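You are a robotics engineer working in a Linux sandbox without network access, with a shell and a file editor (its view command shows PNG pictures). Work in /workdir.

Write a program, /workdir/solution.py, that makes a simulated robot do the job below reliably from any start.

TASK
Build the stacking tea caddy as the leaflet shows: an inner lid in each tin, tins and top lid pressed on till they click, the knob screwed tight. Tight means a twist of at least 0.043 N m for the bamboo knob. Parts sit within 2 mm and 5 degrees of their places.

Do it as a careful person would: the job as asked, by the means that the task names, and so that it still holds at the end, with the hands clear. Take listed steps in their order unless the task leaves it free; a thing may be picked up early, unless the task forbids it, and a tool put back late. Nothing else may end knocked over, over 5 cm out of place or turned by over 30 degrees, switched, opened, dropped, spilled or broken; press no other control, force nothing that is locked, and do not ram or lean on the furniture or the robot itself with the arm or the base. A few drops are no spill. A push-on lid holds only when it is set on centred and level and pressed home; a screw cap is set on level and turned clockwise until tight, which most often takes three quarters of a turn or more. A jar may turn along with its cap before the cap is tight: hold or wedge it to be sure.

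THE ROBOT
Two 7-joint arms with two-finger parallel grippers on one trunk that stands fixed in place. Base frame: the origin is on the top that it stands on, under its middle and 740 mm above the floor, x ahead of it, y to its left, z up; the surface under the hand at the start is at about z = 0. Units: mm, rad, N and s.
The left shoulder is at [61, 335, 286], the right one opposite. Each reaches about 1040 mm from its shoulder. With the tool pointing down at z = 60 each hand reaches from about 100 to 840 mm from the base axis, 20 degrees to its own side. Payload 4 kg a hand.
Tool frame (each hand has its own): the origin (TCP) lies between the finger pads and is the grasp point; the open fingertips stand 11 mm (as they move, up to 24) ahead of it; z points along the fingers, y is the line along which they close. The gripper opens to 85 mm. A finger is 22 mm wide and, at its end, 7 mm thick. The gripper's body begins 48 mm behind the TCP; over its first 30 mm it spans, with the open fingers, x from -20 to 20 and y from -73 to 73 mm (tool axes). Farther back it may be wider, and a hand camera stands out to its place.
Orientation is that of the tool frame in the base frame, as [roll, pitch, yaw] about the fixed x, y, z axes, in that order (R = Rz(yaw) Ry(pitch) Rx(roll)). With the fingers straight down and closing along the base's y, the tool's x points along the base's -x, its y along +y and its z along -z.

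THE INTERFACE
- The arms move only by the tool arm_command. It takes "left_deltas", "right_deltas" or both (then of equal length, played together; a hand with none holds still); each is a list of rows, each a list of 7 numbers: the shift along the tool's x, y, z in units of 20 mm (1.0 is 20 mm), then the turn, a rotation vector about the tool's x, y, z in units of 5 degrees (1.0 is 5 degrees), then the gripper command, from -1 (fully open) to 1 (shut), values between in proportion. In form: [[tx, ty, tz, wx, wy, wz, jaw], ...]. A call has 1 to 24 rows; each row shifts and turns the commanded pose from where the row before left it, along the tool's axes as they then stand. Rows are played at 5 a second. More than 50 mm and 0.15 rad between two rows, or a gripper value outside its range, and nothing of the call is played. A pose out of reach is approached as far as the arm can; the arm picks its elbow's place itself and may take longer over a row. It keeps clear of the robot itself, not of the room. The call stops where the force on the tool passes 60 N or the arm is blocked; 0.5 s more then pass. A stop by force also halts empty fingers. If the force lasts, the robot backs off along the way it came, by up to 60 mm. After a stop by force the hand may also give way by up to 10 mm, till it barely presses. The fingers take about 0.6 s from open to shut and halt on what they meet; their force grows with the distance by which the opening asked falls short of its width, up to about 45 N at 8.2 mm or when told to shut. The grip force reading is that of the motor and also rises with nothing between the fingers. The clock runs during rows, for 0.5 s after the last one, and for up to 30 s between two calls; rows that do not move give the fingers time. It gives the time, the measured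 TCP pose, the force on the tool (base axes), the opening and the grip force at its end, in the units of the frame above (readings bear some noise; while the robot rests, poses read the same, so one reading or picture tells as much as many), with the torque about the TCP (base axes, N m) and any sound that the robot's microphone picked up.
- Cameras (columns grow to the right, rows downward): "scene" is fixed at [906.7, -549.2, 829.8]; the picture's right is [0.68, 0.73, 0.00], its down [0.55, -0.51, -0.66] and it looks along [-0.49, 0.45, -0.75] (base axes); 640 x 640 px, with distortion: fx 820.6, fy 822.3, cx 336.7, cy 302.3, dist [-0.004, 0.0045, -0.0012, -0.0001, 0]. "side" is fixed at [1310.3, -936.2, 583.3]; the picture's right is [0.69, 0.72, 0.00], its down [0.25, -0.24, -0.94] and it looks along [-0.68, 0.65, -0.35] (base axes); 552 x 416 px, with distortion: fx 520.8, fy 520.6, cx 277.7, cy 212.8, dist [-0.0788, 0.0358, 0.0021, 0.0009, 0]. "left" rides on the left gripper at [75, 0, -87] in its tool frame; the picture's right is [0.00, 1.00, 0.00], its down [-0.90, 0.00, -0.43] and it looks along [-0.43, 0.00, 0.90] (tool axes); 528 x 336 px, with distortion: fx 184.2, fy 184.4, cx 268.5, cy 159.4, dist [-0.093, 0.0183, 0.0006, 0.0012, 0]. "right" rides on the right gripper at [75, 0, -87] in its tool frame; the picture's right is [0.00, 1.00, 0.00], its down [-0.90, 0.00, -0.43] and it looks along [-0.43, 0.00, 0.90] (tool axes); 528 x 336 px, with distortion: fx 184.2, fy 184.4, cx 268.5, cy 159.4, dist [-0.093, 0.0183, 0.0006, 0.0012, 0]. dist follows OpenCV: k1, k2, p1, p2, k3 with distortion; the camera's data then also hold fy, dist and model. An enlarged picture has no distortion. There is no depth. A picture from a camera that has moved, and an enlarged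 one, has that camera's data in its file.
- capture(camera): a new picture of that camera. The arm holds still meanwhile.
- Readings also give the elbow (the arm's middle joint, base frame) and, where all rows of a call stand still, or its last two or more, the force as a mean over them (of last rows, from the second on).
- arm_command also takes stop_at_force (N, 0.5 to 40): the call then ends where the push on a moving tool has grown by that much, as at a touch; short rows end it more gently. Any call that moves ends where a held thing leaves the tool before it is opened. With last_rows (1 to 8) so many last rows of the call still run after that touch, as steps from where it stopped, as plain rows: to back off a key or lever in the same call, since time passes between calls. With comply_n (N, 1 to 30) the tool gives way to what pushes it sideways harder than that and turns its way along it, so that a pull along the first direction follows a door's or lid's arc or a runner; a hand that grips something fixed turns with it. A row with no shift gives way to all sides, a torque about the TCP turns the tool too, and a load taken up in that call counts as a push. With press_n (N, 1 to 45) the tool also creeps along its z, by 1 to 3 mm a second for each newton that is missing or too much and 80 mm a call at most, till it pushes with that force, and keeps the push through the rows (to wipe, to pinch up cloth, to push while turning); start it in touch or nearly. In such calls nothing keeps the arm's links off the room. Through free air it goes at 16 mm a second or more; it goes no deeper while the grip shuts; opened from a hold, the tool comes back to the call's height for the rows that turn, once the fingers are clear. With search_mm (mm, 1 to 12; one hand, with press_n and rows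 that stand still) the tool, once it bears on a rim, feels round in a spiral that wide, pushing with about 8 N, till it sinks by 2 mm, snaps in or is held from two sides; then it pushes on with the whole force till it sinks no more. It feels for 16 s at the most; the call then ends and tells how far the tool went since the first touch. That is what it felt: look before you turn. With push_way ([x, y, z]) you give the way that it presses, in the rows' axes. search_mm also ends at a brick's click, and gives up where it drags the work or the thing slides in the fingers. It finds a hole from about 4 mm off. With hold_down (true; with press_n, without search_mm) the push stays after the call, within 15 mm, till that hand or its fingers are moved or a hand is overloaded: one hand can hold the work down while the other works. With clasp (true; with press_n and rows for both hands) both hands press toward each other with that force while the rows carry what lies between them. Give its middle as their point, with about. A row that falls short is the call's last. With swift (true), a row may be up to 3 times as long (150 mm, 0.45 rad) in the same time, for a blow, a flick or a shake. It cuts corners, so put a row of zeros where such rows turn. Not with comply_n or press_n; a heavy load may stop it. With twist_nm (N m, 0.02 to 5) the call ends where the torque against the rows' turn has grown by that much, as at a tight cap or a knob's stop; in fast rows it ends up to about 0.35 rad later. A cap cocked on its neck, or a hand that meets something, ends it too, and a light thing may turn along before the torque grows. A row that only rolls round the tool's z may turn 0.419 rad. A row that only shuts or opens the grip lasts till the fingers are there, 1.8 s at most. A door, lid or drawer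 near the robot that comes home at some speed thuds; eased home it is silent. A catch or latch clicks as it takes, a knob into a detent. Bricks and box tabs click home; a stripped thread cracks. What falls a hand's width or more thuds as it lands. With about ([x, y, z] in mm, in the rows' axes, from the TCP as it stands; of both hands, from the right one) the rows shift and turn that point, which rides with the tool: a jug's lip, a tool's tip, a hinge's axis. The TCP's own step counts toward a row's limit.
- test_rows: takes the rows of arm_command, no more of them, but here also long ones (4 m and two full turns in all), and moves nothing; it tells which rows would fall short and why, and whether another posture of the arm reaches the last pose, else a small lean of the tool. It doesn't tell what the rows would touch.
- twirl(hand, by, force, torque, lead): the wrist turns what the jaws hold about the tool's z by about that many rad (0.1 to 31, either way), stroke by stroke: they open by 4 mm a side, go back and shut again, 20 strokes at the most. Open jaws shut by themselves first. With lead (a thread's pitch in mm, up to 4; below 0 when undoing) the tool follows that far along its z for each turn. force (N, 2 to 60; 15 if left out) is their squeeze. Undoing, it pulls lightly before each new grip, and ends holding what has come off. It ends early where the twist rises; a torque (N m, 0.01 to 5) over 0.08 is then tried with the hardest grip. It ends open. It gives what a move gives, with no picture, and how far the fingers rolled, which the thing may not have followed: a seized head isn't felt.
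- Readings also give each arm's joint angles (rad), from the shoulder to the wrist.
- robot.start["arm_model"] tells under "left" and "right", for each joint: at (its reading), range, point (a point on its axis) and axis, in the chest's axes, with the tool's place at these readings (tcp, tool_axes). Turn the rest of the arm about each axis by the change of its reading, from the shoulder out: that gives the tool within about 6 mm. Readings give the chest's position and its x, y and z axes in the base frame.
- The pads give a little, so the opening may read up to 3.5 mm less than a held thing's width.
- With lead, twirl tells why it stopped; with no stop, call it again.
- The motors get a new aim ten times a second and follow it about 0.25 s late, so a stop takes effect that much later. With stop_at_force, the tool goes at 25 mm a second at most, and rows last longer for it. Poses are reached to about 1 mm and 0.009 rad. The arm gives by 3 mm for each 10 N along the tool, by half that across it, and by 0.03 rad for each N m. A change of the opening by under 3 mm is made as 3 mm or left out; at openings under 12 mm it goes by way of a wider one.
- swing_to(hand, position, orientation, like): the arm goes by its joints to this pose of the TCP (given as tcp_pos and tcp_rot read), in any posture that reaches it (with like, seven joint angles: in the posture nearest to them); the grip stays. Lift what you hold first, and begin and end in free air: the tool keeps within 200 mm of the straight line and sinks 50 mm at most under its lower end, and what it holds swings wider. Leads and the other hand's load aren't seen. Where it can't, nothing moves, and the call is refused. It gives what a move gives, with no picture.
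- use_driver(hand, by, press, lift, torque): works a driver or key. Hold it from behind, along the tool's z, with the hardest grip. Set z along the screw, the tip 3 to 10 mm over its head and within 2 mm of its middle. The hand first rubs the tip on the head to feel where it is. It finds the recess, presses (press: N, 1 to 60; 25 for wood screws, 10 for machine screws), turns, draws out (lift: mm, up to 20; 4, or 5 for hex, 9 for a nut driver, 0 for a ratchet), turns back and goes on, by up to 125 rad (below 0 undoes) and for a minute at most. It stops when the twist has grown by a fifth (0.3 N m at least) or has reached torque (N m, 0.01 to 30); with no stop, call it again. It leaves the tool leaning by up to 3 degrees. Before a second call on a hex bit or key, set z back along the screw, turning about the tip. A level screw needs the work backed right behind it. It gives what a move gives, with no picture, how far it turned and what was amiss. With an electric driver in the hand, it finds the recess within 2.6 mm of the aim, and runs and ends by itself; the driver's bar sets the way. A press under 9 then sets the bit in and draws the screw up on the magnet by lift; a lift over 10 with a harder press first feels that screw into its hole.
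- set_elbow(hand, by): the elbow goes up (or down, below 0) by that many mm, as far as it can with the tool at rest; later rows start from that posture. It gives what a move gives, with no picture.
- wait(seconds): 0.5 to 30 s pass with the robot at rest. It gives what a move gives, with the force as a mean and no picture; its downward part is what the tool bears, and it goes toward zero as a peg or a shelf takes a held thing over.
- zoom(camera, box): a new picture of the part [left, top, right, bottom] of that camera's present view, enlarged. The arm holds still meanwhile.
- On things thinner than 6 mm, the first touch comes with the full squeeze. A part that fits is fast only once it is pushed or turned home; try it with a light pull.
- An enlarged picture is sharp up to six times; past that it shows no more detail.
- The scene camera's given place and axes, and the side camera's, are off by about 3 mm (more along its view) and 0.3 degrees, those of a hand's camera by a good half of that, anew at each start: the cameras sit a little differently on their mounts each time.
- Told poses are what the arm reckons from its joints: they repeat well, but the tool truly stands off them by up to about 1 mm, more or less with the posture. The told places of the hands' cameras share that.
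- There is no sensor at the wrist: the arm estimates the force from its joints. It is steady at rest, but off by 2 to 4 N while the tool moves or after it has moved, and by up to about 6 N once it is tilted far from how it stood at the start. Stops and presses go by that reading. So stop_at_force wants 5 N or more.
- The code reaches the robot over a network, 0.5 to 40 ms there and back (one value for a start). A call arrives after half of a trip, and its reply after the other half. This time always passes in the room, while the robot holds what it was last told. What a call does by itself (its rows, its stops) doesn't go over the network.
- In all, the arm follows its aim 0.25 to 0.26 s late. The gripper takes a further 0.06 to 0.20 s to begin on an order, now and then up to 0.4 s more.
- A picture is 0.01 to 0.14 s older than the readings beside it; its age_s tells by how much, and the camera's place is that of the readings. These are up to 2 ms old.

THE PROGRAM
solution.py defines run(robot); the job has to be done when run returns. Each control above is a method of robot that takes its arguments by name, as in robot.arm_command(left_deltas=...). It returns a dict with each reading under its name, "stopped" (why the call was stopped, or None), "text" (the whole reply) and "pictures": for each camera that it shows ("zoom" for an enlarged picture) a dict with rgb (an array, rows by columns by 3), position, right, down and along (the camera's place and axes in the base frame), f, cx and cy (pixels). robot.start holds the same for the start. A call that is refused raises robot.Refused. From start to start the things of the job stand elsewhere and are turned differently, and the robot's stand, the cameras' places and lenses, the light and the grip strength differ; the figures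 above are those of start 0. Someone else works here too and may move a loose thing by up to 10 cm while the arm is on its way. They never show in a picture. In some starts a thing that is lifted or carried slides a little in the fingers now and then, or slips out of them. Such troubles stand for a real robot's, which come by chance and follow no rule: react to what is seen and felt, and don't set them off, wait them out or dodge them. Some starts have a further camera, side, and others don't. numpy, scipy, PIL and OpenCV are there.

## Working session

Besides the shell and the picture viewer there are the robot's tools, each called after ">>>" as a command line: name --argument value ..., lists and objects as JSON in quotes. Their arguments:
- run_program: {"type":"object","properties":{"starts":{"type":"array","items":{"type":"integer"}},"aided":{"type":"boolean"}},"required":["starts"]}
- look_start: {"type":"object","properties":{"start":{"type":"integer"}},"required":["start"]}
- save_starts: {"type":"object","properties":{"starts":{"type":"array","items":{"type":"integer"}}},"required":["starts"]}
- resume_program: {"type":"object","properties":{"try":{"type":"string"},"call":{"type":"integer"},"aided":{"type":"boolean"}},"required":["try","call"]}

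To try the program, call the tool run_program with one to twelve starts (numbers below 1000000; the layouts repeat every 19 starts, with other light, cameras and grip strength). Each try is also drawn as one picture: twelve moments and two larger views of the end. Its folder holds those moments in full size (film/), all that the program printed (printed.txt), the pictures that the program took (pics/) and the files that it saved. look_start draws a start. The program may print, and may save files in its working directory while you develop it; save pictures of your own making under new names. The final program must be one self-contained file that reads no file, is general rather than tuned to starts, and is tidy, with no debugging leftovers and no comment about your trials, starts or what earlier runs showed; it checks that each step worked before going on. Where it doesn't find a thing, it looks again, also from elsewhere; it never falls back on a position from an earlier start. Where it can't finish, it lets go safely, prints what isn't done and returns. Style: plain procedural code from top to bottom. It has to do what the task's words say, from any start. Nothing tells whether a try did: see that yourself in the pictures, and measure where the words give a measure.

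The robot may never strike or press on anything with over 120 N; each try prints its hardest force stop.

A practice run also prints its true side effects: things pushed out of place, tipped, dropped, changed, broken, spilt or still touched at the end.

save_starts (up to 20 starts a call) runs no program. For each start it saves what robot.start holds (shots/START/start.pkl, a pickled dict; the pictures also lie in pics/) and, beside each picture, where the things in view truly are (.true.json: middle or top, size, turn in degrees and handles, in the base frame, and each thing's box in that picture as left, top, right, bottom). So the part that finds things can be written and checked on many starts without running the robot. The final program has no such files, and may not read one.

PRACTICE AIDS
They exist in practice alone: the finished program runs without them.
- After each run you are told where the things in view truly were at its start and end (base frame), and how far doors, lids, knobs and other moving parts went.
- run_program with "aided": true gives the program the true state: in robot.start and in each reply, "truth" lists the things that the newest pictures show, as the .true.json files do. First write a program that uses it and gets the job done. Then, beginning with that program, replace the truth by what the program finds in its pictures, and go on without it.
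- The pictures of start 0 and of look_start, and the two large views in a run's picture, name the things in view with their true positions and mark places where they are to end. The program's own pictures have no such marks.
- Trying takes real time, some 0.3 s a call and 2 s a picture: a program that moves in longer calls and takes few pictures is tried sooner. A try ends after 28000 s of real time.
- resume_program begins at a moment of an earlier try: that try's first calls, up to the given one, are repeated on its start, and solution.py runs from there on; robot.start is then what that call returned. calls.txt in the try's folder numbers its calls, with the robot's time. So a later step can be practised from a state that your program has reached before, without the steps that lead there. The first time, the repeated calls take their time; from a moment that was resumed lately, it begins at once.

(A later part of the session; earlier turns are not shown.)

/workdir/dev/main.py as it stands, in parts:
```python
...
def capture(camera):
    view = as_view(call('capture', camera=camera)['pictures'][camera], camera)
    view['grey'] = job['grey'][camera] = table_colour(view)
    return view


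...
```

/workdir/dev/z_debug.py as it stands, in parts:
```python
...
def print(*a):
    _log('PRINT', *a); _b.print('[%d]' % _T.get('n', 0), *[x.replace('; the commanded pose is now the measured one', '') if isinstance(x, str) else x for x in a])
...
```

>>> run_program --starts '[14,5,6,7,10,11]' --aided true

```text
start 14: the program ran to its end; ended at 824 s after 507 calls; force stops 0; side effects: none; picture: runs/042_start14/film.png
truly, at the start (base frame, mm): inner lid middle [258.0, -115.0, 8.0], turned -28.0 degrees; inner lid middle [101.0, -95.0, 8.0], turned -61.0 degrees; inner lid middle [561.0, -160.0, 8.0], turned 36.0 degrees; green stacking tin middle [455.0, -173.0, 29.0], turned -73.0 degrees; red stacking tin middle [377.0, 117.0, 29.0], turned 158.0 degrees; blue stacking tin middle [240.0, 6.0, 29.0], turned -44.0 degrees; top lid middle [631.0, -53.0, 17.0], turned -8.0 degrees; bamboo knob middle [591.0, 4.0, 14.0], turned 139.0 degrees; bamboo caddy foot middle [420.0, -50.0, 19.0], turned 0.0 degrees; leaflet middle [697.0, 235.0, 20.0], turned 11.0 degrees
truly, at the end (base frame, mm): inner lid middle [419.0, -49.0, 129.0], turned -45.0 degrees; inner lid middle [419.0, -50.0, 177.0], turned -68.0 degrees; inner lid middle [419.0, -49.0, 81.0], turned 55.0 degrees; green stacking tin middle [419.0, -49.0, 51.0], turned -86.0 degrees; red stacking tin middle [419.0, -49.0, 99.0], turned 149.0 degrees; blue stacking tin middle [419.0, -49.0, 147.0], turned -67.0 degrees; top lid middle [419.0, -49.0, 183.0], turned -20.0 degrees; bamboo knob middle [419.0, -49.0, 202.0], turned -86.0 degrees
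[87] red tin: the fingers did not close on the red tin
[503] The caddy is built.
[506] strokes 58 1 1 0 0 1 19 26 13 18 30 odd [] 3

start 5: the program ran to its end; ended at 940 s after 590 calls; force stops 0; side effects: none; picture: runs/042_start5/film.png
truly, at the start (base frame, mm): inner lid middle [529.0, -192.0, 8.0], turned -3.0 degrees; inner lid middle [396.0, 93.0, 8.0], turned -39.0 degrees; inner lid middle [608.0, -177.0, 8.0], turned -110.0 degrees; green stacking tin middle [763.0, 79.0, 29.0], turned 12.0 degrees; red stacking tin middle [360.0, -182.0, 29.0], turned -42.0 degrees; blue stacking tin middle [525.0, 88.0, 29.0], turned -136.0 degrees; top lid middle [721.0, -170.0, 17.0], turned 3.0 degrees; bamboo knob middle [671.0, -36.0, 13.0], turned 20.0 degrees; bamboo caddy foot middle [520.0, -50.0, 19.0], turned 0.0 degrees; leaflet middle [442.0, 298.0, 133.0], turned -2.0 degrees
truly, at the end (base frame, mm): inner lid middle [520.0, -50.0, 81.0], turned 11.0 degrees; inner lid middle [520.0, -50.0, 177.0], turned -63.0 degrees; inner lid middle [520.0, -50.0, 129.0], turned -96.0 degrees; green stacking tin middle [520.0, -50.0, 51.0], turned 40.0 degrees; red stacking tin middle [520.0, -50.0, 99.0], turned -38.0 degrees; blue stacking tin middle [520.0, -50.0, 147.0], turned -146.0 degrees; top lid middle [520.0, -50.0, 183.0], turned 19.0 degrees; bamboo knob middle [520.0, -50.0, 202.0], turned 23.0 degrees; leaflet middle [442.0, 298.0, 133.0], turned -2.0 degrees
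[588] The caddy is built.
[590] strokes 78 -8 5 11 15 14 1 -10 14 7 9 odd [] 3

start 6: the program ran to its end; ended at 803 s after 496 calls; force stops 0; side effects: none; picture: runs/042_start6/film.png
truly, at the start (base frame, mm): inner lid middle [376.0, -327.0, 8.0], turned -144.0 degrees; inner lid middle [134.0, -158.0, 8.0], turned 150.0 degrees; inner lid middle [382.0, 15.0, 8.0], turned 152.0 degrees; green stacking tin middle [741.0, -100.0, 29.0], turned -114.0 degrees; red stacking tin middle [248.0, -127.0, 29.0], turned -176.0 degrees; blue stacking tin middle [158.0, 12.0, 29.0], turned 116.0 degrees; top lid middle [587.0, -148.0, 17.0], turned 46.0 degrees; bamboo knob middle [666.0, 26.0, 13.0], turned 9.0 degrees; leaflet middle [386.0, 232.0, 133.0], turned 6.0 degrees; bamboo caddy foot middle [420.0, -100.0, 19.0], turned 0.0 degrees
truly, at the end (base frame, mm): inner lid middle [421.0, -101.0, 81.0], turned -112.0 degrees; inner lid middle [421.0, -101.0, 129.0], turned 179.0 degrees; inner lid middle [422.0, -100.0, 177.0], turned 115.0 degrees; green stacking tin middle [421.0, -101.0, 51.0], turned -101.0 degrees; red stacking tin middle [421.0, -101.0, 99.0], turned 169.0 degrees; blue stacking tin middle [421.0, -101.0, 147.0], turned 108.0 degrees; top lid middle [421.0, -101.0, 183.0], turned 59.0 degrees; bamboo knob middle [421.0, -101.0, 202.0], turned -15.0 degrees
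[493] The caddy is built.
[496] strokes 58 0 -1 0 0 1 14 16 16 21 10 odd [] 3

start 7: the program ran to its end; ended at 822 s after 501 calls; force stops 0; side effects: none; picture: runs/042_start7/film.png
truly, at the start (base frame, mm): inner lid middle [436.0, -181.0, 8.0], turned -28.0 degrees; inner lid middle [299.0, -141.0, 8.0], turned -141.0 degrees; inner lid middle [678.0, -48.0, 8.0], turned 112.0 degrees; green stacking tin middle [733.0, 84.0, 29.0], turned -50.0 degrees; red stacking tin middle [392.0, 133.0, 29.0], turned 161.0 degrees; blue stacking tin middle [195.0, 62.0, 29.0], turned 148.0 degrees; top lid middle [636.0, 94.0, 17.0], turned -150.0 degrees; bamboo knob middle [499.0, 115.0, 13.0], turned 28.0 degrees; leaflet middle [463.0, 311.0, 133.0], turned 3.0 degrees; bamboo caddy foot middle [470.0, -50.0, 19.0], turned 0.0 degrees
truly, at the end (base frame, mm): inner lid middle [469.0, -51.0, 81.0], turned -17.0 degrees; inner lid middle [469.0, -50.0, 177.0], turned -140.0 degrees; inner lid middle [469.0, -51.0, 129.0], turned 122.0 degrees; green stacking tin middle [469.0, -51.0, 51.0], turned -74.0 degrees; red stacking tin middle [469.0, -51.0, 99.0], turned 149.0 degrees; blue stacking tin middle [469.0, -51.0, 147.0], turned 111.0 degrees; top lid middle [469.0, -51.0, 183.0], turned -170.0 degrees; bamboo knob middle [469.0, -51.0, 202.0], turned 10.0 degrees; leaflet middle [463.0, 311.0, 133.0], turned 3.0 degrees
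[499] The caddy is built.
[501] strokes 59 1 -2 -6 0 18 23 26 5 24 18 odd [] 3

start 10: the program ran to its end; ended at 1038 s after 637 calls; force stops 0; side effects: none; picture: runs/042_start10/film.png
truly, at the start (base frame, mm): inner lid middle [312.0, 35.0, 8.0], turned -113.0 degrees; inner lid middle [303.0, -67.0, 8.0], turned 113.0 degrees; inner lid middle [499.0, -160.0, 8.0], turned 36.0 degrees; green stacking tin middle [751.0, 71.0, 29.0], turned 133.0 degrees; red stacking tin middle [471.0, 114.0, 29.0], turned 108.0 degrees; blue stacking tin middle [124.0, -34.0, 29.0], turned -92.0 degrees; top lid middle [626.0, -61.0, 17.0], turned 11.0 degrees; bamboo knob middle [628.0, -140.0, 13.0], turned 37.0 degrees; leaflet middle [485.0, 268.0, 133.0], turned 1.0 degrees; bamboo caddy foot middle [470.0, -50.0, 19.0], turned 0.0 degrees
truly, at the end (base frame, mm): inner lid middle [469.0, -50.0, 177.0], turned -110.0 degrees; inner lid middle [469.0, -50.0, 129.0], turned 125.0 degrees; inner lid middle [469.0, -49.0, 81.0], turned 37.0 degrees; green stacking tin middle [469.0, -50.0, 51.0], turned 106.0 degrees; red stacking tin middle [469.0, -50.0, 99.0], turned 91.0 degrees; blue stacking tin middle [469.0, -50.0, 147.0], turned -119.0 degrees; top lid middle [469.0, -50.0, 183.0], turned 14.0 degrees; bamboo knob middle [469.0, -50.0, 202.0], turned 49.0 degrees
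[575] knob: the knob did not come tight
[635] The caddy is built.
[637] strokes 88 7 0 6 3 6 16 10 8 21 18 odd [] 3

start 11: the program ran to its end; ended at 358 s after 235 calls; force stops 2, the hardest at 96 N; side effects: caddy foot tipped; picture: runs/042_start11/film.png
truly, at the start (base frame, mm): inner lid middle [339.0, -111.0, 8.0], turned -35.0 degrees; inner lid middle [201.0, -166.0, 8.0], turned -157.0 degrees; inner lid middle [605.0, -46.0, 8.0], turned -66.0 degrees; green stacking tin middle [623.0, 68.0, 29.0], turned 67.0 degrees; red stacking tin middle [498.0, -218.0, 29.0], turned -104.0 degrees; blue stacking tin middle [321.0, 46.0, 29.0], turned 80.0 degrees; top lid middle [737.0, -32.0, 17.0], turned -84.0 degrees; bamboo knob middle [630.0, -211.0, 13.0], turned -68.0 degrees; leaflet middle [580.0, 300.0, 133.0], turned 8.0 degrees; bamboo caddy foot middle [470.0, -50.0, 19.0], turned 0.0 degrees
truly, at the end (base frame, mm): inner lid middle [455.0, -57.0, 14.0], turned -26.0 degrees; inner lid middle [504.0, -37.0, 14.0], turned 138.0 degrees; green stacking tin middle [390.0, -166.0, 37.0], turned 178.0 degrees; red stacking tin middle [387.0, -118.0, 31.0], turned -13.0 degrees; blue stacking tin middle [321.0, 46.0, 29.0], turned 80.0 degrees; top lid middle [737.0, -32.0, 17.0], turned -84.0 degrees; bamboo knob middle [630.0, -211.0, 13.0], turned -68.0 degrees
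[143] heard: thud
[150] inner lid: stopped in row 6 (left hand): the force on the tool passed its limit at 82 N (the readings are from after the stop)
[166] inner lid: the red tin is no longer in its place
[173] inner lid: stopped in row 7 (left hand): the force on the tool passed its limit at 96 N (the readings are from after the stop)
[190] inner lid: the red tin is no longer in its place
[198] inner lid: the fingers met something on their way to the inner lid
[228] heard: thud
[231] Stopped: the inner lid could not be put on. Not done: put on the inner lid, put on the blue tin, put on the inner lid, put on the top lid, put on the knob, screw the knob tight.
[235] strokes 0 odd [('inner lid', 14, 180), ('inner lid', 32, 98), ('green stacking tin', 37, 98), ('red stacking tin', 31, 98), ('bamboo caddy foot', 42, 98)] 3
```

```bash
cd /workdir; awk -F'[][ ]' '$2>=118' runs/042_start11/log.txt | cut -c1-190 | head -60; for s in 5 10; do grep "END\|TOUCH 14" runs/042_start$s/log.txt; done
```

```text
[118 189]   see inner lid m 0.70 [ 200.2 -165.6    8.2] tilt 0.0 err [-0.8  0.4  0.2] tilt 0
[118 189] GRASP inner lid left [ 200.2 -165.6   30. ] turn 0 tilt 0
[123 198]   held inner lid m 0.51 moved [-1.2  0.8  2.2] pitch 0.5 w 12.9 err [-1.   0.1 -1.9] tilt 0
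[127 203]   feel False [ 0.3 -0.5  2.1] F [-1.7  0.5  5.7]
[131 207]   ODD [('inner lid', 131, 18)]
[131 207]   stack left inner lid m 0.49 [471.  -50.8   3.9] tilt 5.0 err [ 0.3 -0.6  2.1] tilt 18 J [-0.6  0.4  1.3]
[136 214]   ODD [('inner lid', 155, 8), ('inner lid', 83, 14), ('green stacking tin', 53, 14), ('red stacking tin', 100, 14), ('bamboo caddy foot', 22, 14)]
[136 214]   held inner lid m 0.48 moved [-1.   0.6  5.7] pitch -6.5 w 12.9 err [-2.1  0.4 -1.7] tilt 8
[138 216]   ODD [('inner lid', 161, 3), ('inner lid', 83, 14), ('green stacking tin', 53, 14), ('red stacking tin', 100, 14), ('bamboo caddy foot', 22, 14)]
[138 216]   held inner lid m 0.47 moved [-0.2  0.2  0. ] pitch 0.3 w 12.9 err [-1.7  0.3 -1.8] tilt 3
[142 221]   feel False [ 0.4  0.6 -0.6] F [-1.8 -1.1  1.6]
[143 222] PRINT heard: thud
[143 222]   !! heard: thud
[146 225]   ODD [('inner lid', 14, 180), ('inner lid', 83, 14), ('green stacking tin', 53, 14), ('red stacking tin', 100, 14), ('bamboo caddy foot', 22, 14)]
[146 225]   stack left inner lid m 0.04 [463.4 -44.8  -8.8] tilt 6.0 err [75.  46.3 37.4] tilt 14 J [-0.5  0.3  1.3]
[148 228]   ODD [('inner lid', 14, 180), ('inner lid', 86, 24), ('green stacking tin', 58, 24), ('red stacking tin', 102, 24), ('bamboo caddy foot', 29, 24)]
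[148 228]   see inner lid m 0.52 [ 338.6 -110.5    8.2] tilt 0.0 err [-0.4  0.5  0.2] tilt 0
[148 228] GRASP inner lid left [ 338.6 -110.5   30. ] turn 0 tilt 0
[149 229]   !! stopped in row 3 (left hand): the held thing left the tool; the commanded pose is now the measured one
[150 231]   !! stopped in row 6 (left hand): the force on the tool passed its limit at 82 N (the readings are from after the stop); the commanded pose is now the measured one
[150 231] PRINT inner lid: stopped in row 6 (left hand): the force on the tool passed its limit at 82 N (the readings are from after the stop); the commanded pose is now the measured one
[155 236]   ODD [('inner lid', 14, 180), ('inner lid', 82, 12), ('green stacking tin', 52, 12), ('red stacking tin', 99, 12), ('bamboo caddy foot', 21, 12)]
[155 236]   stack left inner lid m 0.05 [464.  -46.3  -8.5] tilt 11.0 err [81.  44.9 38.8] tilt 12 J [-0.5  0.3  1.2]
[158 243] capture scene
[158 243]   ODD [('inner lid', 14, 180), ('inner lid', 82, 12), ('green stacking tin', 52, 12), ('red stacking tin', 99, 12)]
[159 243]   see inner lid m 0.44 [ 334.5 -107.1    8.2] tilt 0.0 err [1.5 5.9 0.2] tilt 0
[162 252]   ODD [('inner lid', 14, 180), ('inner lid', 82, 12), ('green stacking tin', 52, 12), ('red stacking tin', 99, 12), ('bamboo caddy foot', 21, 12)]
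[162 252]   stack left red tin m 0.10 [477.2 -56.2  -2.5] tilt 6.2 err [95.7 35.9 -2.9] tilt 12 J [-0.5  0.3  1.2]
[164 254]   stack left red tin m 0.10 [477.1 -49.6  -3.5] tilt 9.6 err [95.4 40.8 -3.8] tilt 12 J [-0.3  0.2  1.2]
[166 257]   stack left red tin m 0.08 [467.7 -60.5   6.2] tilt 0.4 err [87.7 31.4  5.7] tilt 12 J [-0.6  0.4  1.2]
[166 257] PRINT inner lid: the red tin is no longer in its place
[170 262]   stack left inner lid m 0.02 [462.7 -49.   -1.4] tilt 1.6 err [79.6 43.1 45.8] tilt 12 J [-0.5  0.3  1.3]
[172 265]   ODD [('inner lid', 14, 180), ('inner lid', 85, 22), ('green stacking tin', 57, 22), ('red stacking tin', 102, 22), ('bamboo caddy foot', 28, 22)]
[172 265]   see inner lid m 0.55 [ 332.3 -112.9    8.2] tilt 0.0 err [-0.7  0.1  0.2] tilt 0
[172 265] GRASP inner lid left [ 332.3 -112.9   30. ] turn 0 tilt 0
[173 267]   !! stopped in row 7 (left hand): the force on the tool passed its limit at 96 N (the readings are from after the stop); the commanded pose is now the measured one
[173 267] PRINT inner lid: stopped in row 7 (left hand): the force on the tool passed its limit at 96 N (the readings are from after the stop); the commanded pose is now the measured one
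[178 273]   ODD [('inner lid', 14, 180), ('inner lid', 82, 11), ('green stacking tin', 52, 11), ('red stacking tin', 99, 11), ('bamboo caddy foot', 20, 11)]
[178 273]   stack left inner lid m 0.03 [462.8 -49.2  -5.8] tilt 8.5 err [85.4 43.8 41.5] tilt 11 J [-0.5  0.3  1.2]
[181 280] capture scene
[181 280]   ODD [('inner lid', 14, 180), ('inner lid', 82, 11), ('green stacking tin', 52, 11), ('red stacking tin', 99, 11)]
[182 280]   see inner lid m 0.46 [ 328.2 -109.8    8.2] tilt 0.0 err [2.2 6.2 0.2] tilt 0
[183 280]   see inner lid m 0.00 [187.3 -31.6   8.2] tilt 0.0 err [-138.7   84.4    0.2] tilt 0
[186 288]   ODD [('inner lid', 14, 180), ('inner lid', 82, 11), ('green stacking tin', 52, 11), ('red stacking tin', 99, 11), ('bamboo caddy foot', 20, 11)]
[186 288]   stack left red tin m 0.10 [477.6 -57.5  -0.7] tilt 6.5 err [100.1  37.1  -1.1] tilt 11 J [-0.5  0.3  1.2]
[188 291]   stack left red tin m 0.09 [477.4 -49.8  -1.3] tilt 8.9 err [99.7 42.7 -1.6] tilt 11 J [-0.4  0.2  1.2]
[190 294]   stack left red tin m 0.07 [467.3 -60.4   5.5] tilt 0.6 err [91.3 33.5  5. ] tilt 11 J [-0.6  0.4  1.2]
[190 294] PRINT inner lid: the red tin is no longer in its place
[194 299]   stack left inner lid m 0.02 [460.6 -48.9  -6.2] tilt 6.5 err [82.5 44.5 41. ] tilt 11 J [-0.5  0.3  1.3]
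[196 302]   ODD [('inner lid', 14, 180), ('inner lid', 85, 21), ('green stacking tin', 57, 21), ('red stacking tin', 101, 21), ('bamboo caddy foot', 27, 21)]
[196 302]   see inner lid m 0.63 [ 326.  -115.6    8.2] tilt 0.0 err [-0.   0.4  0.2] tilt 0
[196 302] GRASP inner lid left [ 326.  -115.6   30. ] turn 0 tilt 0
[198 305]   feel True [-2.   1.3 32.6] F [-0.9  0.3  1.4]
[198 305] PRINT inner lid: the fingers met something on their way to the inner lid
[203 311]   ODD [('inner lid', 14, 180), ('inner lid', 32, 99), ('green stacking tin', 37, 98), ('red stacking tin', 30, 98), ('bamboo caddy foot', 42, 98)]
[203 311]   stack left inner lid m 0.02 [469.1 -50.8  -1.7] tilt 4.4 err [-26.1 -12.  113.5] tilt 180 J [-0.5  0.3  1.2]
[206 318] capture scene
[206 318]   ODD [('inner lid', 14, 180), ('inner lid', 32, 99), ('green stacking tin', 37, 98), ('red stacking tin', 30, 98)]
[207 318] capture side
[208 318]   see inner lid m 0.32 [211.   87.7   8.2] tilt 0.0 err [-114.   203.7    0.2] tilt 0
[588 933]   TOUCH 14 214 proud 0.4
[590 940] END twists 78 -2 -4 -1 -6 -14 0 1 -6 -6 10 -7 2 -7 2 1 -11 -2 2 1 3 6 -11 -3 7 -3 -4 -10 -5 -4 -4 5 5 -8 -3 -5 -11 -2 4 -13 -4 3 5 -14 -1 -14 -4 5 -3 0 -4 -7 -2 -6 -2 11 10 4 12 -3 6 10 -12 7 -8 5 -1 6 -8 -8 5 11 15 14 1 -10 14 7 9 clicks 4 cpu 21
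[635 1032]   TOUCH 14 214 proud 0.9
[637 1038] END twists 88 3 1 -1 -6 -2 2 0 -7 1 -2 -10 0 -2 2 -6 -2 0 -4 -6 -14 12 -1 -4 -4 -2 3 -6 4 -2 -3 4 -2 -2 2 -2 -3 -1 2 -2 8 8 2 -8 -4 -1 -5 -1 1 4 0 4 -8 0 -2 -14 7 -4 -1 20 -1 -8 1 -8 2 -9 -2 -5 0 -2 -2 -5 -3 -19 -10 15 -4 -8 -1 7 0 6 3 6 16 10 8 21 18 clicks 4 cpu 15
```

View /workdir/runs/042_start11/film.png

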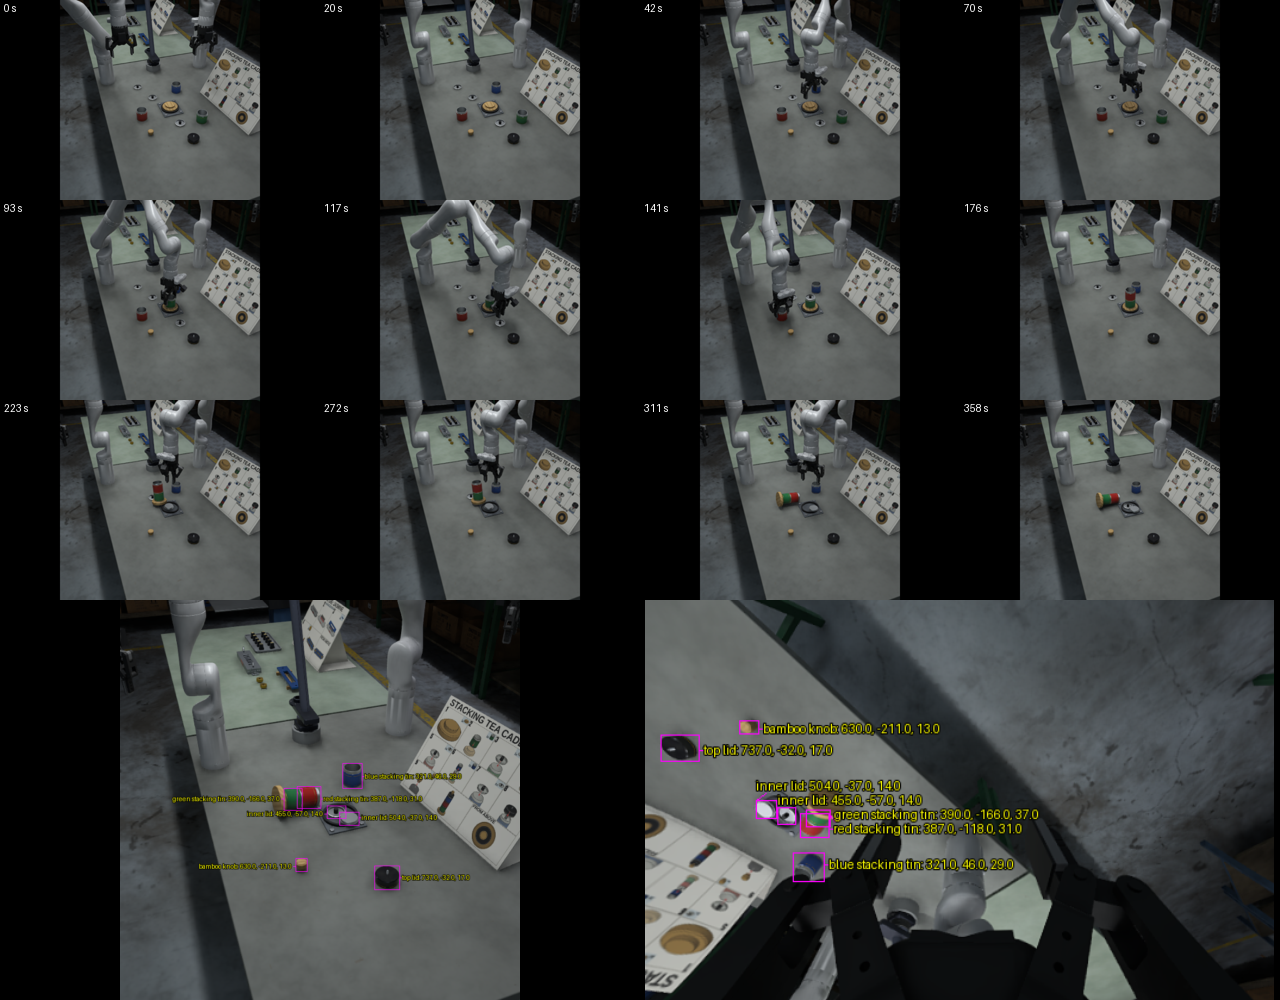

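```bash
cd /workdir; grep -c ODD runs/042_start*/log.txt; grep "CAL\|stack\|held\|feel" runs/042_start11/log.txt | awk -F'[][ ]' '$2<=131' | cut -c1-150; for s in 14 5 6 7 10; do echo S$s; grep "CAL\|held inner" runs/042_start$s/log.txt | cut -c1-150; grep -A1 "held inner" runs/042_start$s/log.txt | grep feel; done; ls runs/042_start11/pics | grep png | tail -42 | tr '\n' ' '
```

```text
runs/042_start10/log.txt:0
runs/042_start11/log.txt:17
runs/042_start14/log.txt:2
runs/042_start5/log.txt:0
runs/042_start6/log.txt:0
runs/042_start7/log.txt:0
[20 37]   stack left foot m 0.50 [470.3 -49.6  -1.4] tilt 1.2 err [ 0.4  0.5 -4.9] tilt 0 J [-0.9  0.8  1.1]
[23 44]   stack left foot m 0.47 [468.2 -50.   -2.2] tilt 0.7 err [-1.9 -0.1 -5.7] tilt 0 J [-0.2  0.1  0.9]
[25 48]   stack left foot m 0.44 [469.3 -48.8  -2.2] tilt 1.3 err [-0.8  1.4 -5.7] tilt 0 J [-0.5  0.5  1. ]
[25 48] CAL left [469.3 -49.9   0. ] [ 0.8  0.7 -1.9]
[32 65]   stack right foot m 0.42 [470.2 -48.8   0.2] tilt 0.8 err [ 0.1  1.3 -3.3] tilt 0 J [ 0.4 -0.3  0.9]
[35 71]   stack right foot m 0.47 [468.4 -51.3  -0. ] tilt 1.0 err [-1.5 -1.4 -3.5] tilt 0 J [-0.4  0.3  0.9]
[37 75]   stack right foot m 0.48 [468.5 -49.6  -0.3] tilt 0.7 err [-1.6  0.4 -3.8] tilt 0 J [-0.  -0.   0.8]
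[37 75] CAL right [469.5 -50.2   0. ] [ 0.5  1.3 -0.1]
[44 87]   held green tin m 0.50 moved [-0.5  0.1  1. ] pitch 0.1 w 56.0 err [-0.8 -1.2 -0.5] tilt 0
[48 92]   feel True [-0.1  0.3  3.5] F [-1.9 -1.2  3.2]
[51 95]   stack right green tin m 0.57 [469.5 -49.9  -1.6] tilt 0.4 err [-1.6 -0.8 -1.1] tilt 0 J [ 0.  -0.   0.9]
[56 102]   feel True [0.6 0.2 5.8] F [-1.2 -0.8  3.6]
[66 112]   stack right green tin m 0.57 [469.7 -49.8  -0.8] tilt 0.3 err [-1.3 -0.8 -1.3] tilt 0 J [ 0.  -0.   0.9]
[73 123]   held inner lid m 0.48 moved [-0.9 -0.1  0.7] pitch 0.4 w 12.9 err [-1.2 -0.8 -0.8] tilt 0
[77 128]   feel False [-0.2 -0.5 -0.5] F [-0.3 -1.4  3.2]
[81 132]   stack right inner lid m 0.61 [469.8 -50.6  -0.9] tilt 2.0 err [-1.1 -0.6 -0.7] tilt 0 J [-0.  0.  1.]
[88 144]   held red tin m 0.52 moved [-0.4  0.3  0.9] pitch -0.3 w 56.3 err [-0.2 -1.  -0.9] tilt 0
[92 149]   feel True [0.1 0.1 3.8] F [-1.5  0.   3.3]
[95 152]   stack right red tin m 0.60 [469.6 -50.6  -1.2] tilt 0.8 err [-1.5 -0.4 -0.7] tilt 0 J [-0.   0.   1.1]
[100 158]   feel True [0.3 0.2 6. ] F [-0.9 -0.3  3.6]
[110 170]   stack right red tin m 0.60 [469.6 -50.5  -0.9] tilt 0.5 err [-1.5 -0.6 -1.4] tilt 0 J [-0.   0.   1.1]
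[116 185]   stack left red tin m 0.63 [469.3 -49.2  -1.1] tilt 0.8 err [-1.8  1.  -1.6] tilt 0 J [-0.6  0.4  1.2]
[123 198]   held inner lid m 0.51 moved [-1.2  0.8  2.2] pitch 0.5 w 12.9 err [-1.   0.1 -1.9] tilt 0
[127 203]   feel False [ 0.3 -0.5  2.1] F [-1.7  0.5  5.7]
[131 207]   stack left inner lid m 0.49 [471.  -50.8   3.9] tilt 5.0 err [ 0.3 -0.6  2.1] tilt 18 J [-0.6  0.4  1.3]
S14
[24 42] CAL left [419.4 -49.6   0. ] [ 0.  -1.3 -1.6]
[36 70] CAL right [419.4 -49.4   0. ] [-1.4  1.   0.8]
[74 120]   held inner lid m 0.51 moved [-0.3 -0.6  1.6] pitch 0.2 w 12.9 err [-0.8  0.1 -1. ] tilt 0
[136 207]   held inner lid m 0.50 moved [-1.1 -0.8  0.9] pitch 0.3 w 12.2 err [-1.6 -0.1 -1.4] tilt 0
[187 284]   held inner lid m 0.52 moved [-1.4  0.   0.9] pitch -0.0 w 12.9 err [-0.8  1.  -0.1] tilt 0
[78 125]   feel False [ 0.2  0.4 -0.3] F [0.7 1.1 1.1]
[140 212]   feel False [0.4 0.3 0.1] F [ 1.  -0.5  1.1]
[191 288]   feel False [-0.2  0.1  0. ] F [-1.1 -0.2  1.7]
S5
[26 53] CAL left [519.2 -49.9   0. ] [-1.4  0.6 -0.1]
[39 83] CAL right [519.  -49.9   0. ] [0.5 1.4 0.2]
[92 174]   held inner lid m 0.58 moved [-0.2 -0.1 -0.4] pitch 0.6 w 12.8 err [-0.8  0.5  0.4] tilt 0
[137 233]   held inner lid m 0.55 moved [ 0.2 -0.3  0.3] pitch 0.4 w 12.8 err [-0.3 -0.1  0.3] tilt 0
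[186 299]   held inner lid m 0.54 moved [ 0.2 -0.7  0.1] pitch 0.4 w 12.8 err [-0.8  0.   0.2] tilt 0
[96 178]   feel False [-0.1 -0.3  0.5] F [ 1.4 -0.9  1.9]
[141 238]   feel False [ 0.2 -0.1  0.2] F [ 0.6 -2.4  2.1]
[190 304]   feel False [ 0.7 -0.   4.2] F [-0.4 -2.4  6.6]
S6
[24 44] CAL left [ 420.8 -100.4    0. ] [-1.1  1.3  0.2]
[36 72] CAL right [ 420.6 -100.1    0. ] [ 0.1 -0.8 -1.1]
[74 127]   held inner lid m 0.55 moved [-0.3  0.2 -0.2] pitch 0.8 w 12.7 err [-0.   0.  -0.4] tilt 0
[123 201]   held inner lid m 0.50 moved [-0.5 -0.3  2. ] pitch 0.3 w 12.7 err [ 0.3  0.4 -0.9] tilt 0
[168 264]   held inner lid m 0.52 moved [-1.   0.1  2.2] pitch 0.1 w 12.5 err [-0.7  0.6 -1.7] tilt 0
[78 132]   feel False [-0.4  0.3  0.2] F [ 1.7 -0.6 -0.4]
[127 206]   feel False [ 0.2 -0.2  2.4] F [-0.4  0.1  3. ]
[172 269]   feel False [ 0.1 -0.5  2.7] F [-0.3  1.2  4.1]
S7
[24 45] CAL left [469.5 -50.6   0. ] [-3.3  2.3  1.4]
[36 73] CAL right [470.1 -50.8   0. ] [-2.7 -1.6  1.8]
[81 142]   held inner lid m 0.50 moved [-1.3  0.6  1.4] pitch 0.2 w 12.9 err [-0.8 -0.2 -1. ] tilt 0
[133 218]   held inner lid m 0.54 moved [-1.5  0.4  1. ] pitch 0.1 w 12.9 err [ 0.1 -0.8 -0.7] tilt 0
[180 285]   held inner lid m 0.51 moved [-0.5  0.4  0.9] pitch 0.6 w 12.9 err [-0.5 -1.1 -0.6] tilt 0
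[85 147]   feel False [-0.2 -0.3  0.2] F [0.  0.9 0. ]
[137 223]   feel False [ 0.3 -0.  -0.1] F [-1.2 -0.4 -0.2]
[184 290]   feel False [-0.  -0.2 -0. ] F [-0.3 -0.6  0. ]
S10
[25 48] CAL left [469.5 -50.9   0. ] [0.  0.9 4.3]
[37 75] CAL right [470.7 -50.2   0. ] [-0.3 -1.4  3.9]
[84 147]   held inner lid m 0.49 moved [-1.8  0.6  2.2] pitch 0.1 w 12.8 err [-1.  -0.  -1.5] tilt 0
[131 210]   held inner lid m 0.50 moved [-1.6  0.7  1.9] pitch 0.2 w 12.8 err [-0.9 -0.5 -1.6] tilt 0
[177 276]   held inner lid m 0.50 moved [-0.9  0.7  1.1] pitch 0.1 w 12.8 err [-1.2 -0.5 -1.5] tilt 0
[88 152]   feel False [ 0.1 -0.1 -0.6] F [-0.4 -0.6  0.6]
[135 216]   feel False [-0.4 -0.3 -0.1] F [0.3 0.5 0.2]
[181 281]   feel False [-0.  -0.  -0.6] F [-0.5  0.8  0.1]
103_zoom.png 109_zoom.png 117_zoom.png 134_zoom.png 141_zoom.png 144_zoom.png 149_zoom.png 158_zoom.png 164_zoom.png 166_zoom.png 175_zoom.png 177_zoom.png 185_zoom.png 188_scene.png 189_zoom.png 192_zoom.png 194_zoom.png 197_zoom.png 201_zoom.png 203_zoom.png 210_zoom.png 213_scene.png 214_zoom.png 215_zoom.png 218_zoom.png 220_zoom.png 222_zoom.png 227_zoom.png 229_zoom.png 237_zoom.png 240_scene.png 241_side.png 242_zoom.png 243_zoom.png 245_left.png 246_zoom.png 247_zoom.png 248_zoom.png 249_zoom.png 252_zoom.png 258_zoom.png 266_zoom.png 
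```

```bash
cd /workdir; grep -l "twirl" runs/*/calls.txt | tr '\n' ' '; echo; for f in $(grep -l "twirl" runs/*/calls.txt); do d=$(dirname $f); echo "== $d"; grep -n "twirl" $d/solution.py | cut -c1-170 | head -3; tail -c 900 $d/printed.txt; done 2>/dev/null | cut -c1-260 | head -120
```

```text
runs/007_start0/calls.txt runs/008_start0/calls.txt 
== runs/007_start0
74:        S['r']=robot.twirl(hand=h,by=3.0,force=15,torque=0.06,lead=1.0); show(h,'twirl'); print(extra(S['r']))
  TRUTH [('bamboo kn', [470.0, -49.0, 206.0], -134.0, 0, [194.0, 219.0]), ('bamboo ca', [470.0, -49.0, 19.0], -2.0, 0, [6.0, 31.0])]
   TRUTH [('top lid', [470.0, -49.0, 183.0], -173.0, 0, [166.0, 199.0])]
twirl t 250.1 [471.5 -49.2 222.7] F [0.0, 1.1, 0.6] Tz -0.07 w 40.7 0.1 fingers rolled: 3.002 | strokes: 3
fingers rolled: 3.002 | strokes: 3
   TRUTH [('bamboo kn', [471.0, -50.0, 206.0], 54.0, 0, [193.0, 218.0]), ('bamboo ca', [471.0, -50.0, 19.0], -2.0, 0, [6.0, 31.0])]
   TRUTH [('top lid', [471.0, -50.0, 183.0], 160.0, 0, [166.0, 199.0])]
twirl t 274.3 [470.6 -49.4 222. ] F [0.2, 1.3, 0.5] Tz -0.07 w 40.7 0.0 fingers rolled: 3.002 | strokes: 3
fingers rolled: 3.002 | strokes: 3
   TRUTH [('bamboo kn', [471.0, -49.0, 205.0], -118.0, 0, [193.0, 218.0]), ('bamboo ca', [471.0, -49.0, 19.0], -3.0, 0, [6.0, 31.0])]
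   TRUTH [('top lid', [471.0, -49.0, 183.0], 112.0, 0, [166.0, 199.0])]
== runs/008_start0
92:        S['r']=robot.twirl(hand=h,by=12.0,force=15,torque=0.06,lead=1.0); show(h,'twirl'); show('left')
4.8 fingers rolled: 12.008 | strokes: 5
   TRUTH [('bamboo kn', [468.0, -51.0, 205.0], -66.0, 0, [193.0, 218.0])]
   TRUTH [('top lid', [469.0, -50.0, 184.0], 17.0, 0, [167.0, 201.0])]
twirl t 382.0 [470.  -49.5 223.6] F [-0.1, 0.3, 1.3] Tz -0.04 w 41.0 0.1 fingers rolled: 12.008 | strokes: 6
 t 382.0 [431.5  46.9 220.8] F [-0.8, -1.2, 4.2] Tz 0.22 w 0.0 34.5 fingers rolled: 12.008 | strokes: 6
   TRUTH [('bamboo kn', [469.0, -51.0, 204.0], -35.0, 0, [192.0, 217.0])]
   TRUTH [('top lid', [469.0, -51.0, 184.0], -9.0, 0, [168.0, 201.0])]
twirl t 442.0 [471.9 -49.8 223.7] F [-0.4, 1.6, 0.6] Tz -0.01 w 41.0 0.0 fingers rolled: 12.008 | strokes: 6
 t 442.0 [431.5  46.8 220.9] F [-0.7, -1.4, 4.4] Tz 0.22 w 0.0 34.8 fingers rolled: 12.008 | strokes: 6
   TRUTH [('bamboo kn', [469.0, -50.0, 203.0], -3.0, 0, [191.0, 216.0])]
   TRUTH [('top lid', [469.0, -50.0, 184.0], 56.0, 0, [168.0, 201.0])]
```

```bash
cd /workdir; for f in $(grep -l "twist_nm" runs/*/solution.py); do d=$(dirname $f); echo "== $d"; grep -n "twist_nm" $f | cut -c1-200 | head -3; tail -n 14 $d/printed.txt | cut -c1-200; done 2>/dev/null | head -90; ls runs | cut -d_ -f1 | uniq | tr '\n' ' '
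```

```text
== runs/009_start0
93:        r=cmd(h,[[0,0,0,0,0,np.degrees(0.22)/5,1]]*24,press_n=6,twist_nm=0.06); show(h,'turn'); show('left'); print(S['r']['right_joint angles'])
right_joint angles: [-0.023, 0.897, -1.333, 1.403, 0.862, 1.499, 1.873]
right_elbow: [385.1, -347.0, 553.0]
left joints allow a turn about the tool's z of: [3.491, -3.665]
chest position: [-0.1, -0.0, 285.8]
chest axes: [[1.0, 0.0, 0.0], [0.0, 1.0, 0.0], [0.0, 0.0, 1.0]]
grip 40 t 169.6 [471.8 -48.6 224. ] F [-0.7, 2.3, -0.5] Tz -0.17 w 40.0 0.0 
back t 172.5 [471.4 -48.7 224.2] F [-1.1, 1.2, 1.3] Tz -0.13 w 40.0 0.1 
[-0.04, 0.981, -1.473, 1.408, 0.972, 1.585, 2.525]
grip 0 t 173.6 [471.4 -48.6 224.1] F [-2.0, 2.1, 1.7] Tz -0.13 w 27.7 44.7 
turn t 174.4 [471.6 -48.8 224.1] F [-1.2, 1.7, 2.7] Tz -0.09 w 27.7 44.7 stopped in row 1 (right hand): the torque grew by the amount asked; the commanded pose is now the measured one
 t 174.4 [464.8 -46.8 179.4] F [2.2, -3.0, 5.1] Tz 0.24 w 56.9 44.9 stopped in row 1 (right hand): the torque grew by the amount asked; the commanded pose is now the measured one
[-0.04, 0.976, -1.464, 1.408, 0.962, 1.576, 2.51]
   TRUTH [('bamboo kn', [472.0, -48.0, 209.0], -167.0, 0, [196.0, 222.0])]
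   TRUTH [('top lid', [472.0, -48.0, 184.0], -81.0, 1, [167.0, 201.0])]
== runs/012_start1
55:        if 'stop_at_force' not in kw and 'twist_nm' not in kw: raise Trouble(r['text'])
56:        if 'twist_nm' in kw: resync(h)
left_elbow: [33.9, 326.8, 705.9]
right_tcp_pos: [511.9, -190.4, 191.6]
right_tcp_rot: [3.13, -0.005, 0.295]
right_force: [-2.2, -0.8, 2.6]
right_wrist_torque: [-0.26, 0.67, -0.11]
right_gripper_width: 18.8
right_gripper_force: 0.1
right_joint angles: [0.002, 0.541, -0.469, 1.587, 0.283, 1.077, -0.253]
right_elbow: [274.1, -336.2, 647.9]
right joints allow a turn about the tool's z of: [4.014, -4.014]
chest position: [0.1, -0.0, 285.8]
chest axes: [[1.0, 0.0, 0.0001], [0.0, 1.0, 0.0], [-0.0001, 0.0, 1.0]]
stops so far: 1, the hardest at 71 N
stopped in row 5 (right hand): the force on the tool passed its limit at 71 N (the readings are from after the stop); the commanded pose is now the measured one
== runs/013_start0
55:        if 'stop_at_force' not in kw and 'twist_nm' not in kw: raise Trouble(r['text'])
56:        if 'twist_nm' in kw: resync(h)
left_joint angles: [-0.325, -0.061, 0.033, 1.524, 0.0, 1.677, 0.005]
left_elbow: [33.9, 326.8, 706.1]
right_tcp_pos: [672.4, -96.4, 309.6]
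right_tcp_rot: [3.138, 0.0, 0.663]
right_force: [-0.9, -0.3, 1.7]
right_wrist_torque: [-0.05, -0.16, -0.06]
right_gripper_width: 85.3
right_gripper_force: 0.0
right_joint angles: [0.354, 1.091, -0.562, 0.051, 0.552, 2.007, 0.281]
right_elbow: [410.8, -207.0, 483.0]
right hand out of reach, approached as far as the arm can: row 20 (row 20: joint 4, 6 at its end (1 is at the shoulder); short by 4.0 mm and 0.035 rad)
right joints allow a turn about the tool's z of: [3.316, -2.793]
chest position: [-0.1, -0.0, 285.8]
chest axes: [[1.0, 0.0, 0.0], [0.0, 1.0, 0.0], [0.0, 0.0, 1.0]]
== runs/014_start0
55:        if 'stop_at_force' not in kw and 'twist_nm' not in kw: raise Trouble(r['text'])
56:        if 'twist_nm' in kw: resync(h)
   press [ -3.88  -3.88 -19.34] [469.2 -50.6 185.1] [-0.6 -0.2 30.5] [-0.16, 0.15, 0.02] 
   press [ -4.4   -4.25 -21.08] [469.3 -50.5 185. ] [-1.4 -0.7 34.1] [-0.18, 0.17, 0.02] 
   press [ -4.72  -4.75 -22.87] [469.  -50.4 184.9] [-0.1 -1.1 36.9] [-0.19, 0.19, -0.02] 
   press [ -4.97  -5.11 -24.52] [469.  -50.6 184.7] [-0.8  0.  39.5] [-0.15, 0.22, -0.05] 
   press [ -5.34  -5.41 -25.86] [468.9 -50.5 184.2] [-0.1 -0.8 41.7] [-0.24, 0.15, -0.02] 
   press [ -5.5   -5.67 -27.3 ] [468.8 -50.7 183.8] [-0.4  0.7 43.2] [-0.21, 0.17, -0.07] 
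   press [ -5.78  -5.77 -29.11] [468.7 -50.6 183.8] [ 0.1 -0.2 46.5] [-0.19, 0.17, -0.06] 
   ease [ -4.5   -4.45 -18.58] [468.9 -50.7 183.8] [ 0.7  1.1 29.6] 
   ease [ -3.52  -3.31 -11.92] [469.  -50.7 183.9] [ 1.   1.1 18.9] 
   ease [-1.29 -1.15 -3.99] [468.2 -51.5 184.6] [1.5 1.6 4.8] 
open t 185.4 [468.3 -51.6 184.7] F [0.07 1.86 1.79] Tz -0.08 w 85.3 
lift 27.4
over err [ 0.1  0.4 -0.5] t 201.7 [470.1 -49.6 235.5] F [-1.1  1.3  1.1] Tz -0.19 w 27.4 
   TRUTH [('inner lid', [469.0, -51.0, 81.0], -73.0, 0, 73.0), ('inner lid', [469.0, -51.0, 129.0], 73.0, 0, 121.0), ('inner lid', [469.0, -51.0, 177.0], 22.0, 0, 169.0), ('green sta', [469.0, -51.0, 
== runs/015_start0
55:        if 'stop_at_force' not in kw and 'twist_nm' not in kw: raise Trouble(r['text'])
56:        if 'twist_nm' in kw: resync(h)
   press [-0.57 -0.71 -5.17] [469.1 -50.8 214.6] [0.2 0.2 8.8] [-0.3, 0.04, 0.02] 
   press [-0.95 -1.17 -6.88] [469.3 -50.5 214.5] [-0.3 -0.3 12.3] [-0.31, 0.11, 0.01] 
   press [-1.25 -1.26 -8.12] [469.3 -50.7 213.9] [-0.1  0.  15.4] [-0.29, 0.14, 0.03] 
   press [-1.6  -1.56 -9.95] [469.4 -50.6 213.9] [-0.2 -0.2 16.9] [-0.28, 0.16, 0.01] 
   press [ -1.88  -1.72 -11.68] [469.4 -50.7 213.8] [-0.1 -0.4 19.8] [-0.24, 0.22, 0.0] 
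   press [ -1.72  -2.25 -12.52] [469.  -50.5 212.8] [-0.9 -0.8 21.4] [-0.25, 0.24, 0.04] heard: snap
   ease [-1.24 -1.81 -7.9 ] [468.9 -50.6 213. ] [ 0.4 -0.3 13.7] 
   ease [-0.64 -1.26 -4.88] [468.8 -50.9 213.1] [1.4 0.5 8.5] 
   ease [ 0.02 -0.91 -1.15] [469.  -50.7 213.3] [1.  0.6 2.3] 
   TRUTH [('top lid', [469.0, -51.0, 183.0], -54.0, 0, 166.0)]
lift 27.4
over err [-0.2 -0.1 -0.2] t 215.7 [469.  -50.9 235.8] F [-0.8  1.1  1.1] Tz 0.02 w 27.4 
touch err [ 0.2 -0.2 12.1] t 217.5 [469.4 -51.  225.1] F [-0.2  0.5  2.1] Tz 0.11 w 27.4 stopped in row 7 (right hand): FORCE
   TRUTH [('bamboo kn', [469.0, -51.0, 208.0], -22.0, 0, 195.0), ('bamboo ca', [469.0, -51.0, 19.0], 1.0, 0, 6.0)]
== runs/016_start0
55:        if 'stop_at_force' not in kw and 'twist_nm' not in kw: raise Trouble(r['text'])
56:        if 'twist_nm' in kw: resync(h)
left_joint angles: [-0.141, -0.063, 0.194, 1.529, 0.014, 1.674, -0.014]
left_elbow: [34.0, 332.2, 706.0]
right_tcp_pos: [470.4, -50.9, 240.8]
002 004 005 006 007 008 009 010 011 012 013 014 015 016 017 018 019 020 021 022 023 024 025 026 027 028 029 030 031 032 033 034 035 036 037 038 039 040 041 042 
```

```bash
cd /workdir; ls runs/042_start10/*screw* runs/042_start5/*screw*; awk -F'[][ ]' '$2>=228' runs/042_start10/log.txt | cut -c1-150; sed -n 240,262p runs/042_start10/calls.txt | tr '\n' ';'
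```

```text
runs/042_start10/state_236_screw.bin
runs/042_start10/state_577_screw.bin
runs/042_start5/state_251_screw.bin
[228 354]   held knob m 0.50 moved [-0.8  0.5  1.8] pitch -0.3 w 27.2 err [-0.7 -0.8 -2.1] tilt 0
[232 359]   feel False [0.7 0.8 3.6] F [1.8 1.6 4.6]
[236 363]   stack right knob m 0.64 [468.5 -50.5  -2.1] tilt 0.3 err [-0.5 -1.5 -2.1] tilt 0 J [-0.8  0.4  1.4]
[238 365]   stack right knob m 0.62 [468.5 -50.4   1.1] tilt 0.1 err [-0.5 -1.5 -2.1] tilt 0 J [-0.8  0.4  1.4]
[244 381]   stack left knob m 0.61 [467.2 -49.3   3.1] tilt 0.6 err [-0.8 -0.3 -0.2] tilt 0 J [-0.7  0.4  1.5]
[575 919] PRINT knob: the knob did not come tight
[580 933]   stack right knob m 0.64 [468.1 -51.1  -4.7] tilt 0.4 err [-0.9 -1.1 -1.9] tilt 0 J [-0.8  0.4  1.4]
[587 950]   stack left knob m 0.63 [468.2 -50.2  -2.9] tilt 0.4 err [-0.7 -1.2 -0.2] tilt 0 J [-0.5  0.3  1.5]
[631 1026]   stack right knob m 0.64 [468.1 -51.1  -4.6] tilt 0.4 err [-0.9 -1.1 -1.8] tilt 0 J [-0.9  0.5  1.4]
[635 1032]   feel True [0.3 0.4 4.9] F [-0.5 -1.8  0.1]
[635 1032]   TOUCH 14 214 proud 0.9
[635 1032] PRINT The caddy is built.
[637 1038] END twists 88 3 1 -1 -6 -2 2 0 -7 1 -2 -10 0 -2 2 -6 -2 0 -4 -6 -14 12 -1 -4 -4 -2 3 -6 4 -2 -3 4 -2 -2 2 -2 -3 -1 2 -2 8 8 2 -8 -4 -1 -5 -
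[637 1038] PRINT strokes 88 7 0 6 3 6 16 10 8 21 18 odd [] 3
240 373.1 s arm_command;241 374.7 s arm_command;242 378.6 s arm_command;243 380.8 s arm_command;244 380.8 s zoom;245 382.6 s arm_command;246 384.6 s arm_command;247 385.8 s arm_command;248 386.9 s arm_command;249 388.0 s arm_command;250 389.0 s arm_command;251 391.1 s arm_command;252 392.5 s arm_command;253 394.6 s arm_command;254 395.7 s arm_command;255 397.9 s arm_command;256 399.2 s arm_command;257 401.3 s arm_command;258 402.3 s arm_command;259 404.4 s arm_command;260 406.0 s arm_command;261 408.1 s arm_command;262 409.0 s arm_command;
```

```bash
cd /workdir; cat > solution.py <<'EOF'
import numpy as np
def run(robot):
    def jaw(o): return 1 - 2 * o / 85
    def cmd(rows, **k): return robot.arm_command(left_deltas=rows, **k)
    def st(r): return '%5.2f %5.2f F%4.1f w%4.1f g%4.1f yaw %.3f' % (r['left_wrist_torque'][2], r['right_wrist_torque'][2], r['left_force'][2], r['left_gripper_width'], r['left_gripper_force'], r['left_tcp_rot'][2])
    def knob():
        return [(t['name'][:3], t['yaw']) for t in robot.capture(camera='left')['truth'] if 'knob' in t['name'] or 'top' in t['name']]
    print(robot.start['left_joint angles'], robot.start['right_joint angles'], knob())
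    a = np.degrees(0.14) / 5
    for o, rest in [(23.5, 2)] * 4 + [(23.5, 0)] * 4 + [(20, 2)] * 3 + [(20, 0)] * 3:
        r0 = cmd([[0, 0, 0, 0, 0, 0, jaw(o)]])
        r1 = cmd([[0, 0, 0.02, 0, 0, a, jaw(o)]] * 5 + [[0, 0, 0, 0, 0, 0, jaw(o)]] * rest)
        r2 = cmd([[0, 0, 0, 0, 0, 0, jaw(37)]])
        r3 = cmd([[0, 0, -0.02, 0, 0, -a, jaw(37)]] * 5 + [[0, 0, 0, 0, 0, 0, jaw(37)]] * 2)
        print(o, rest, '|', st(r0), '|', st(r1), '|', st(r2))
    print(knob())
EOF
```

```text
(no output)
```

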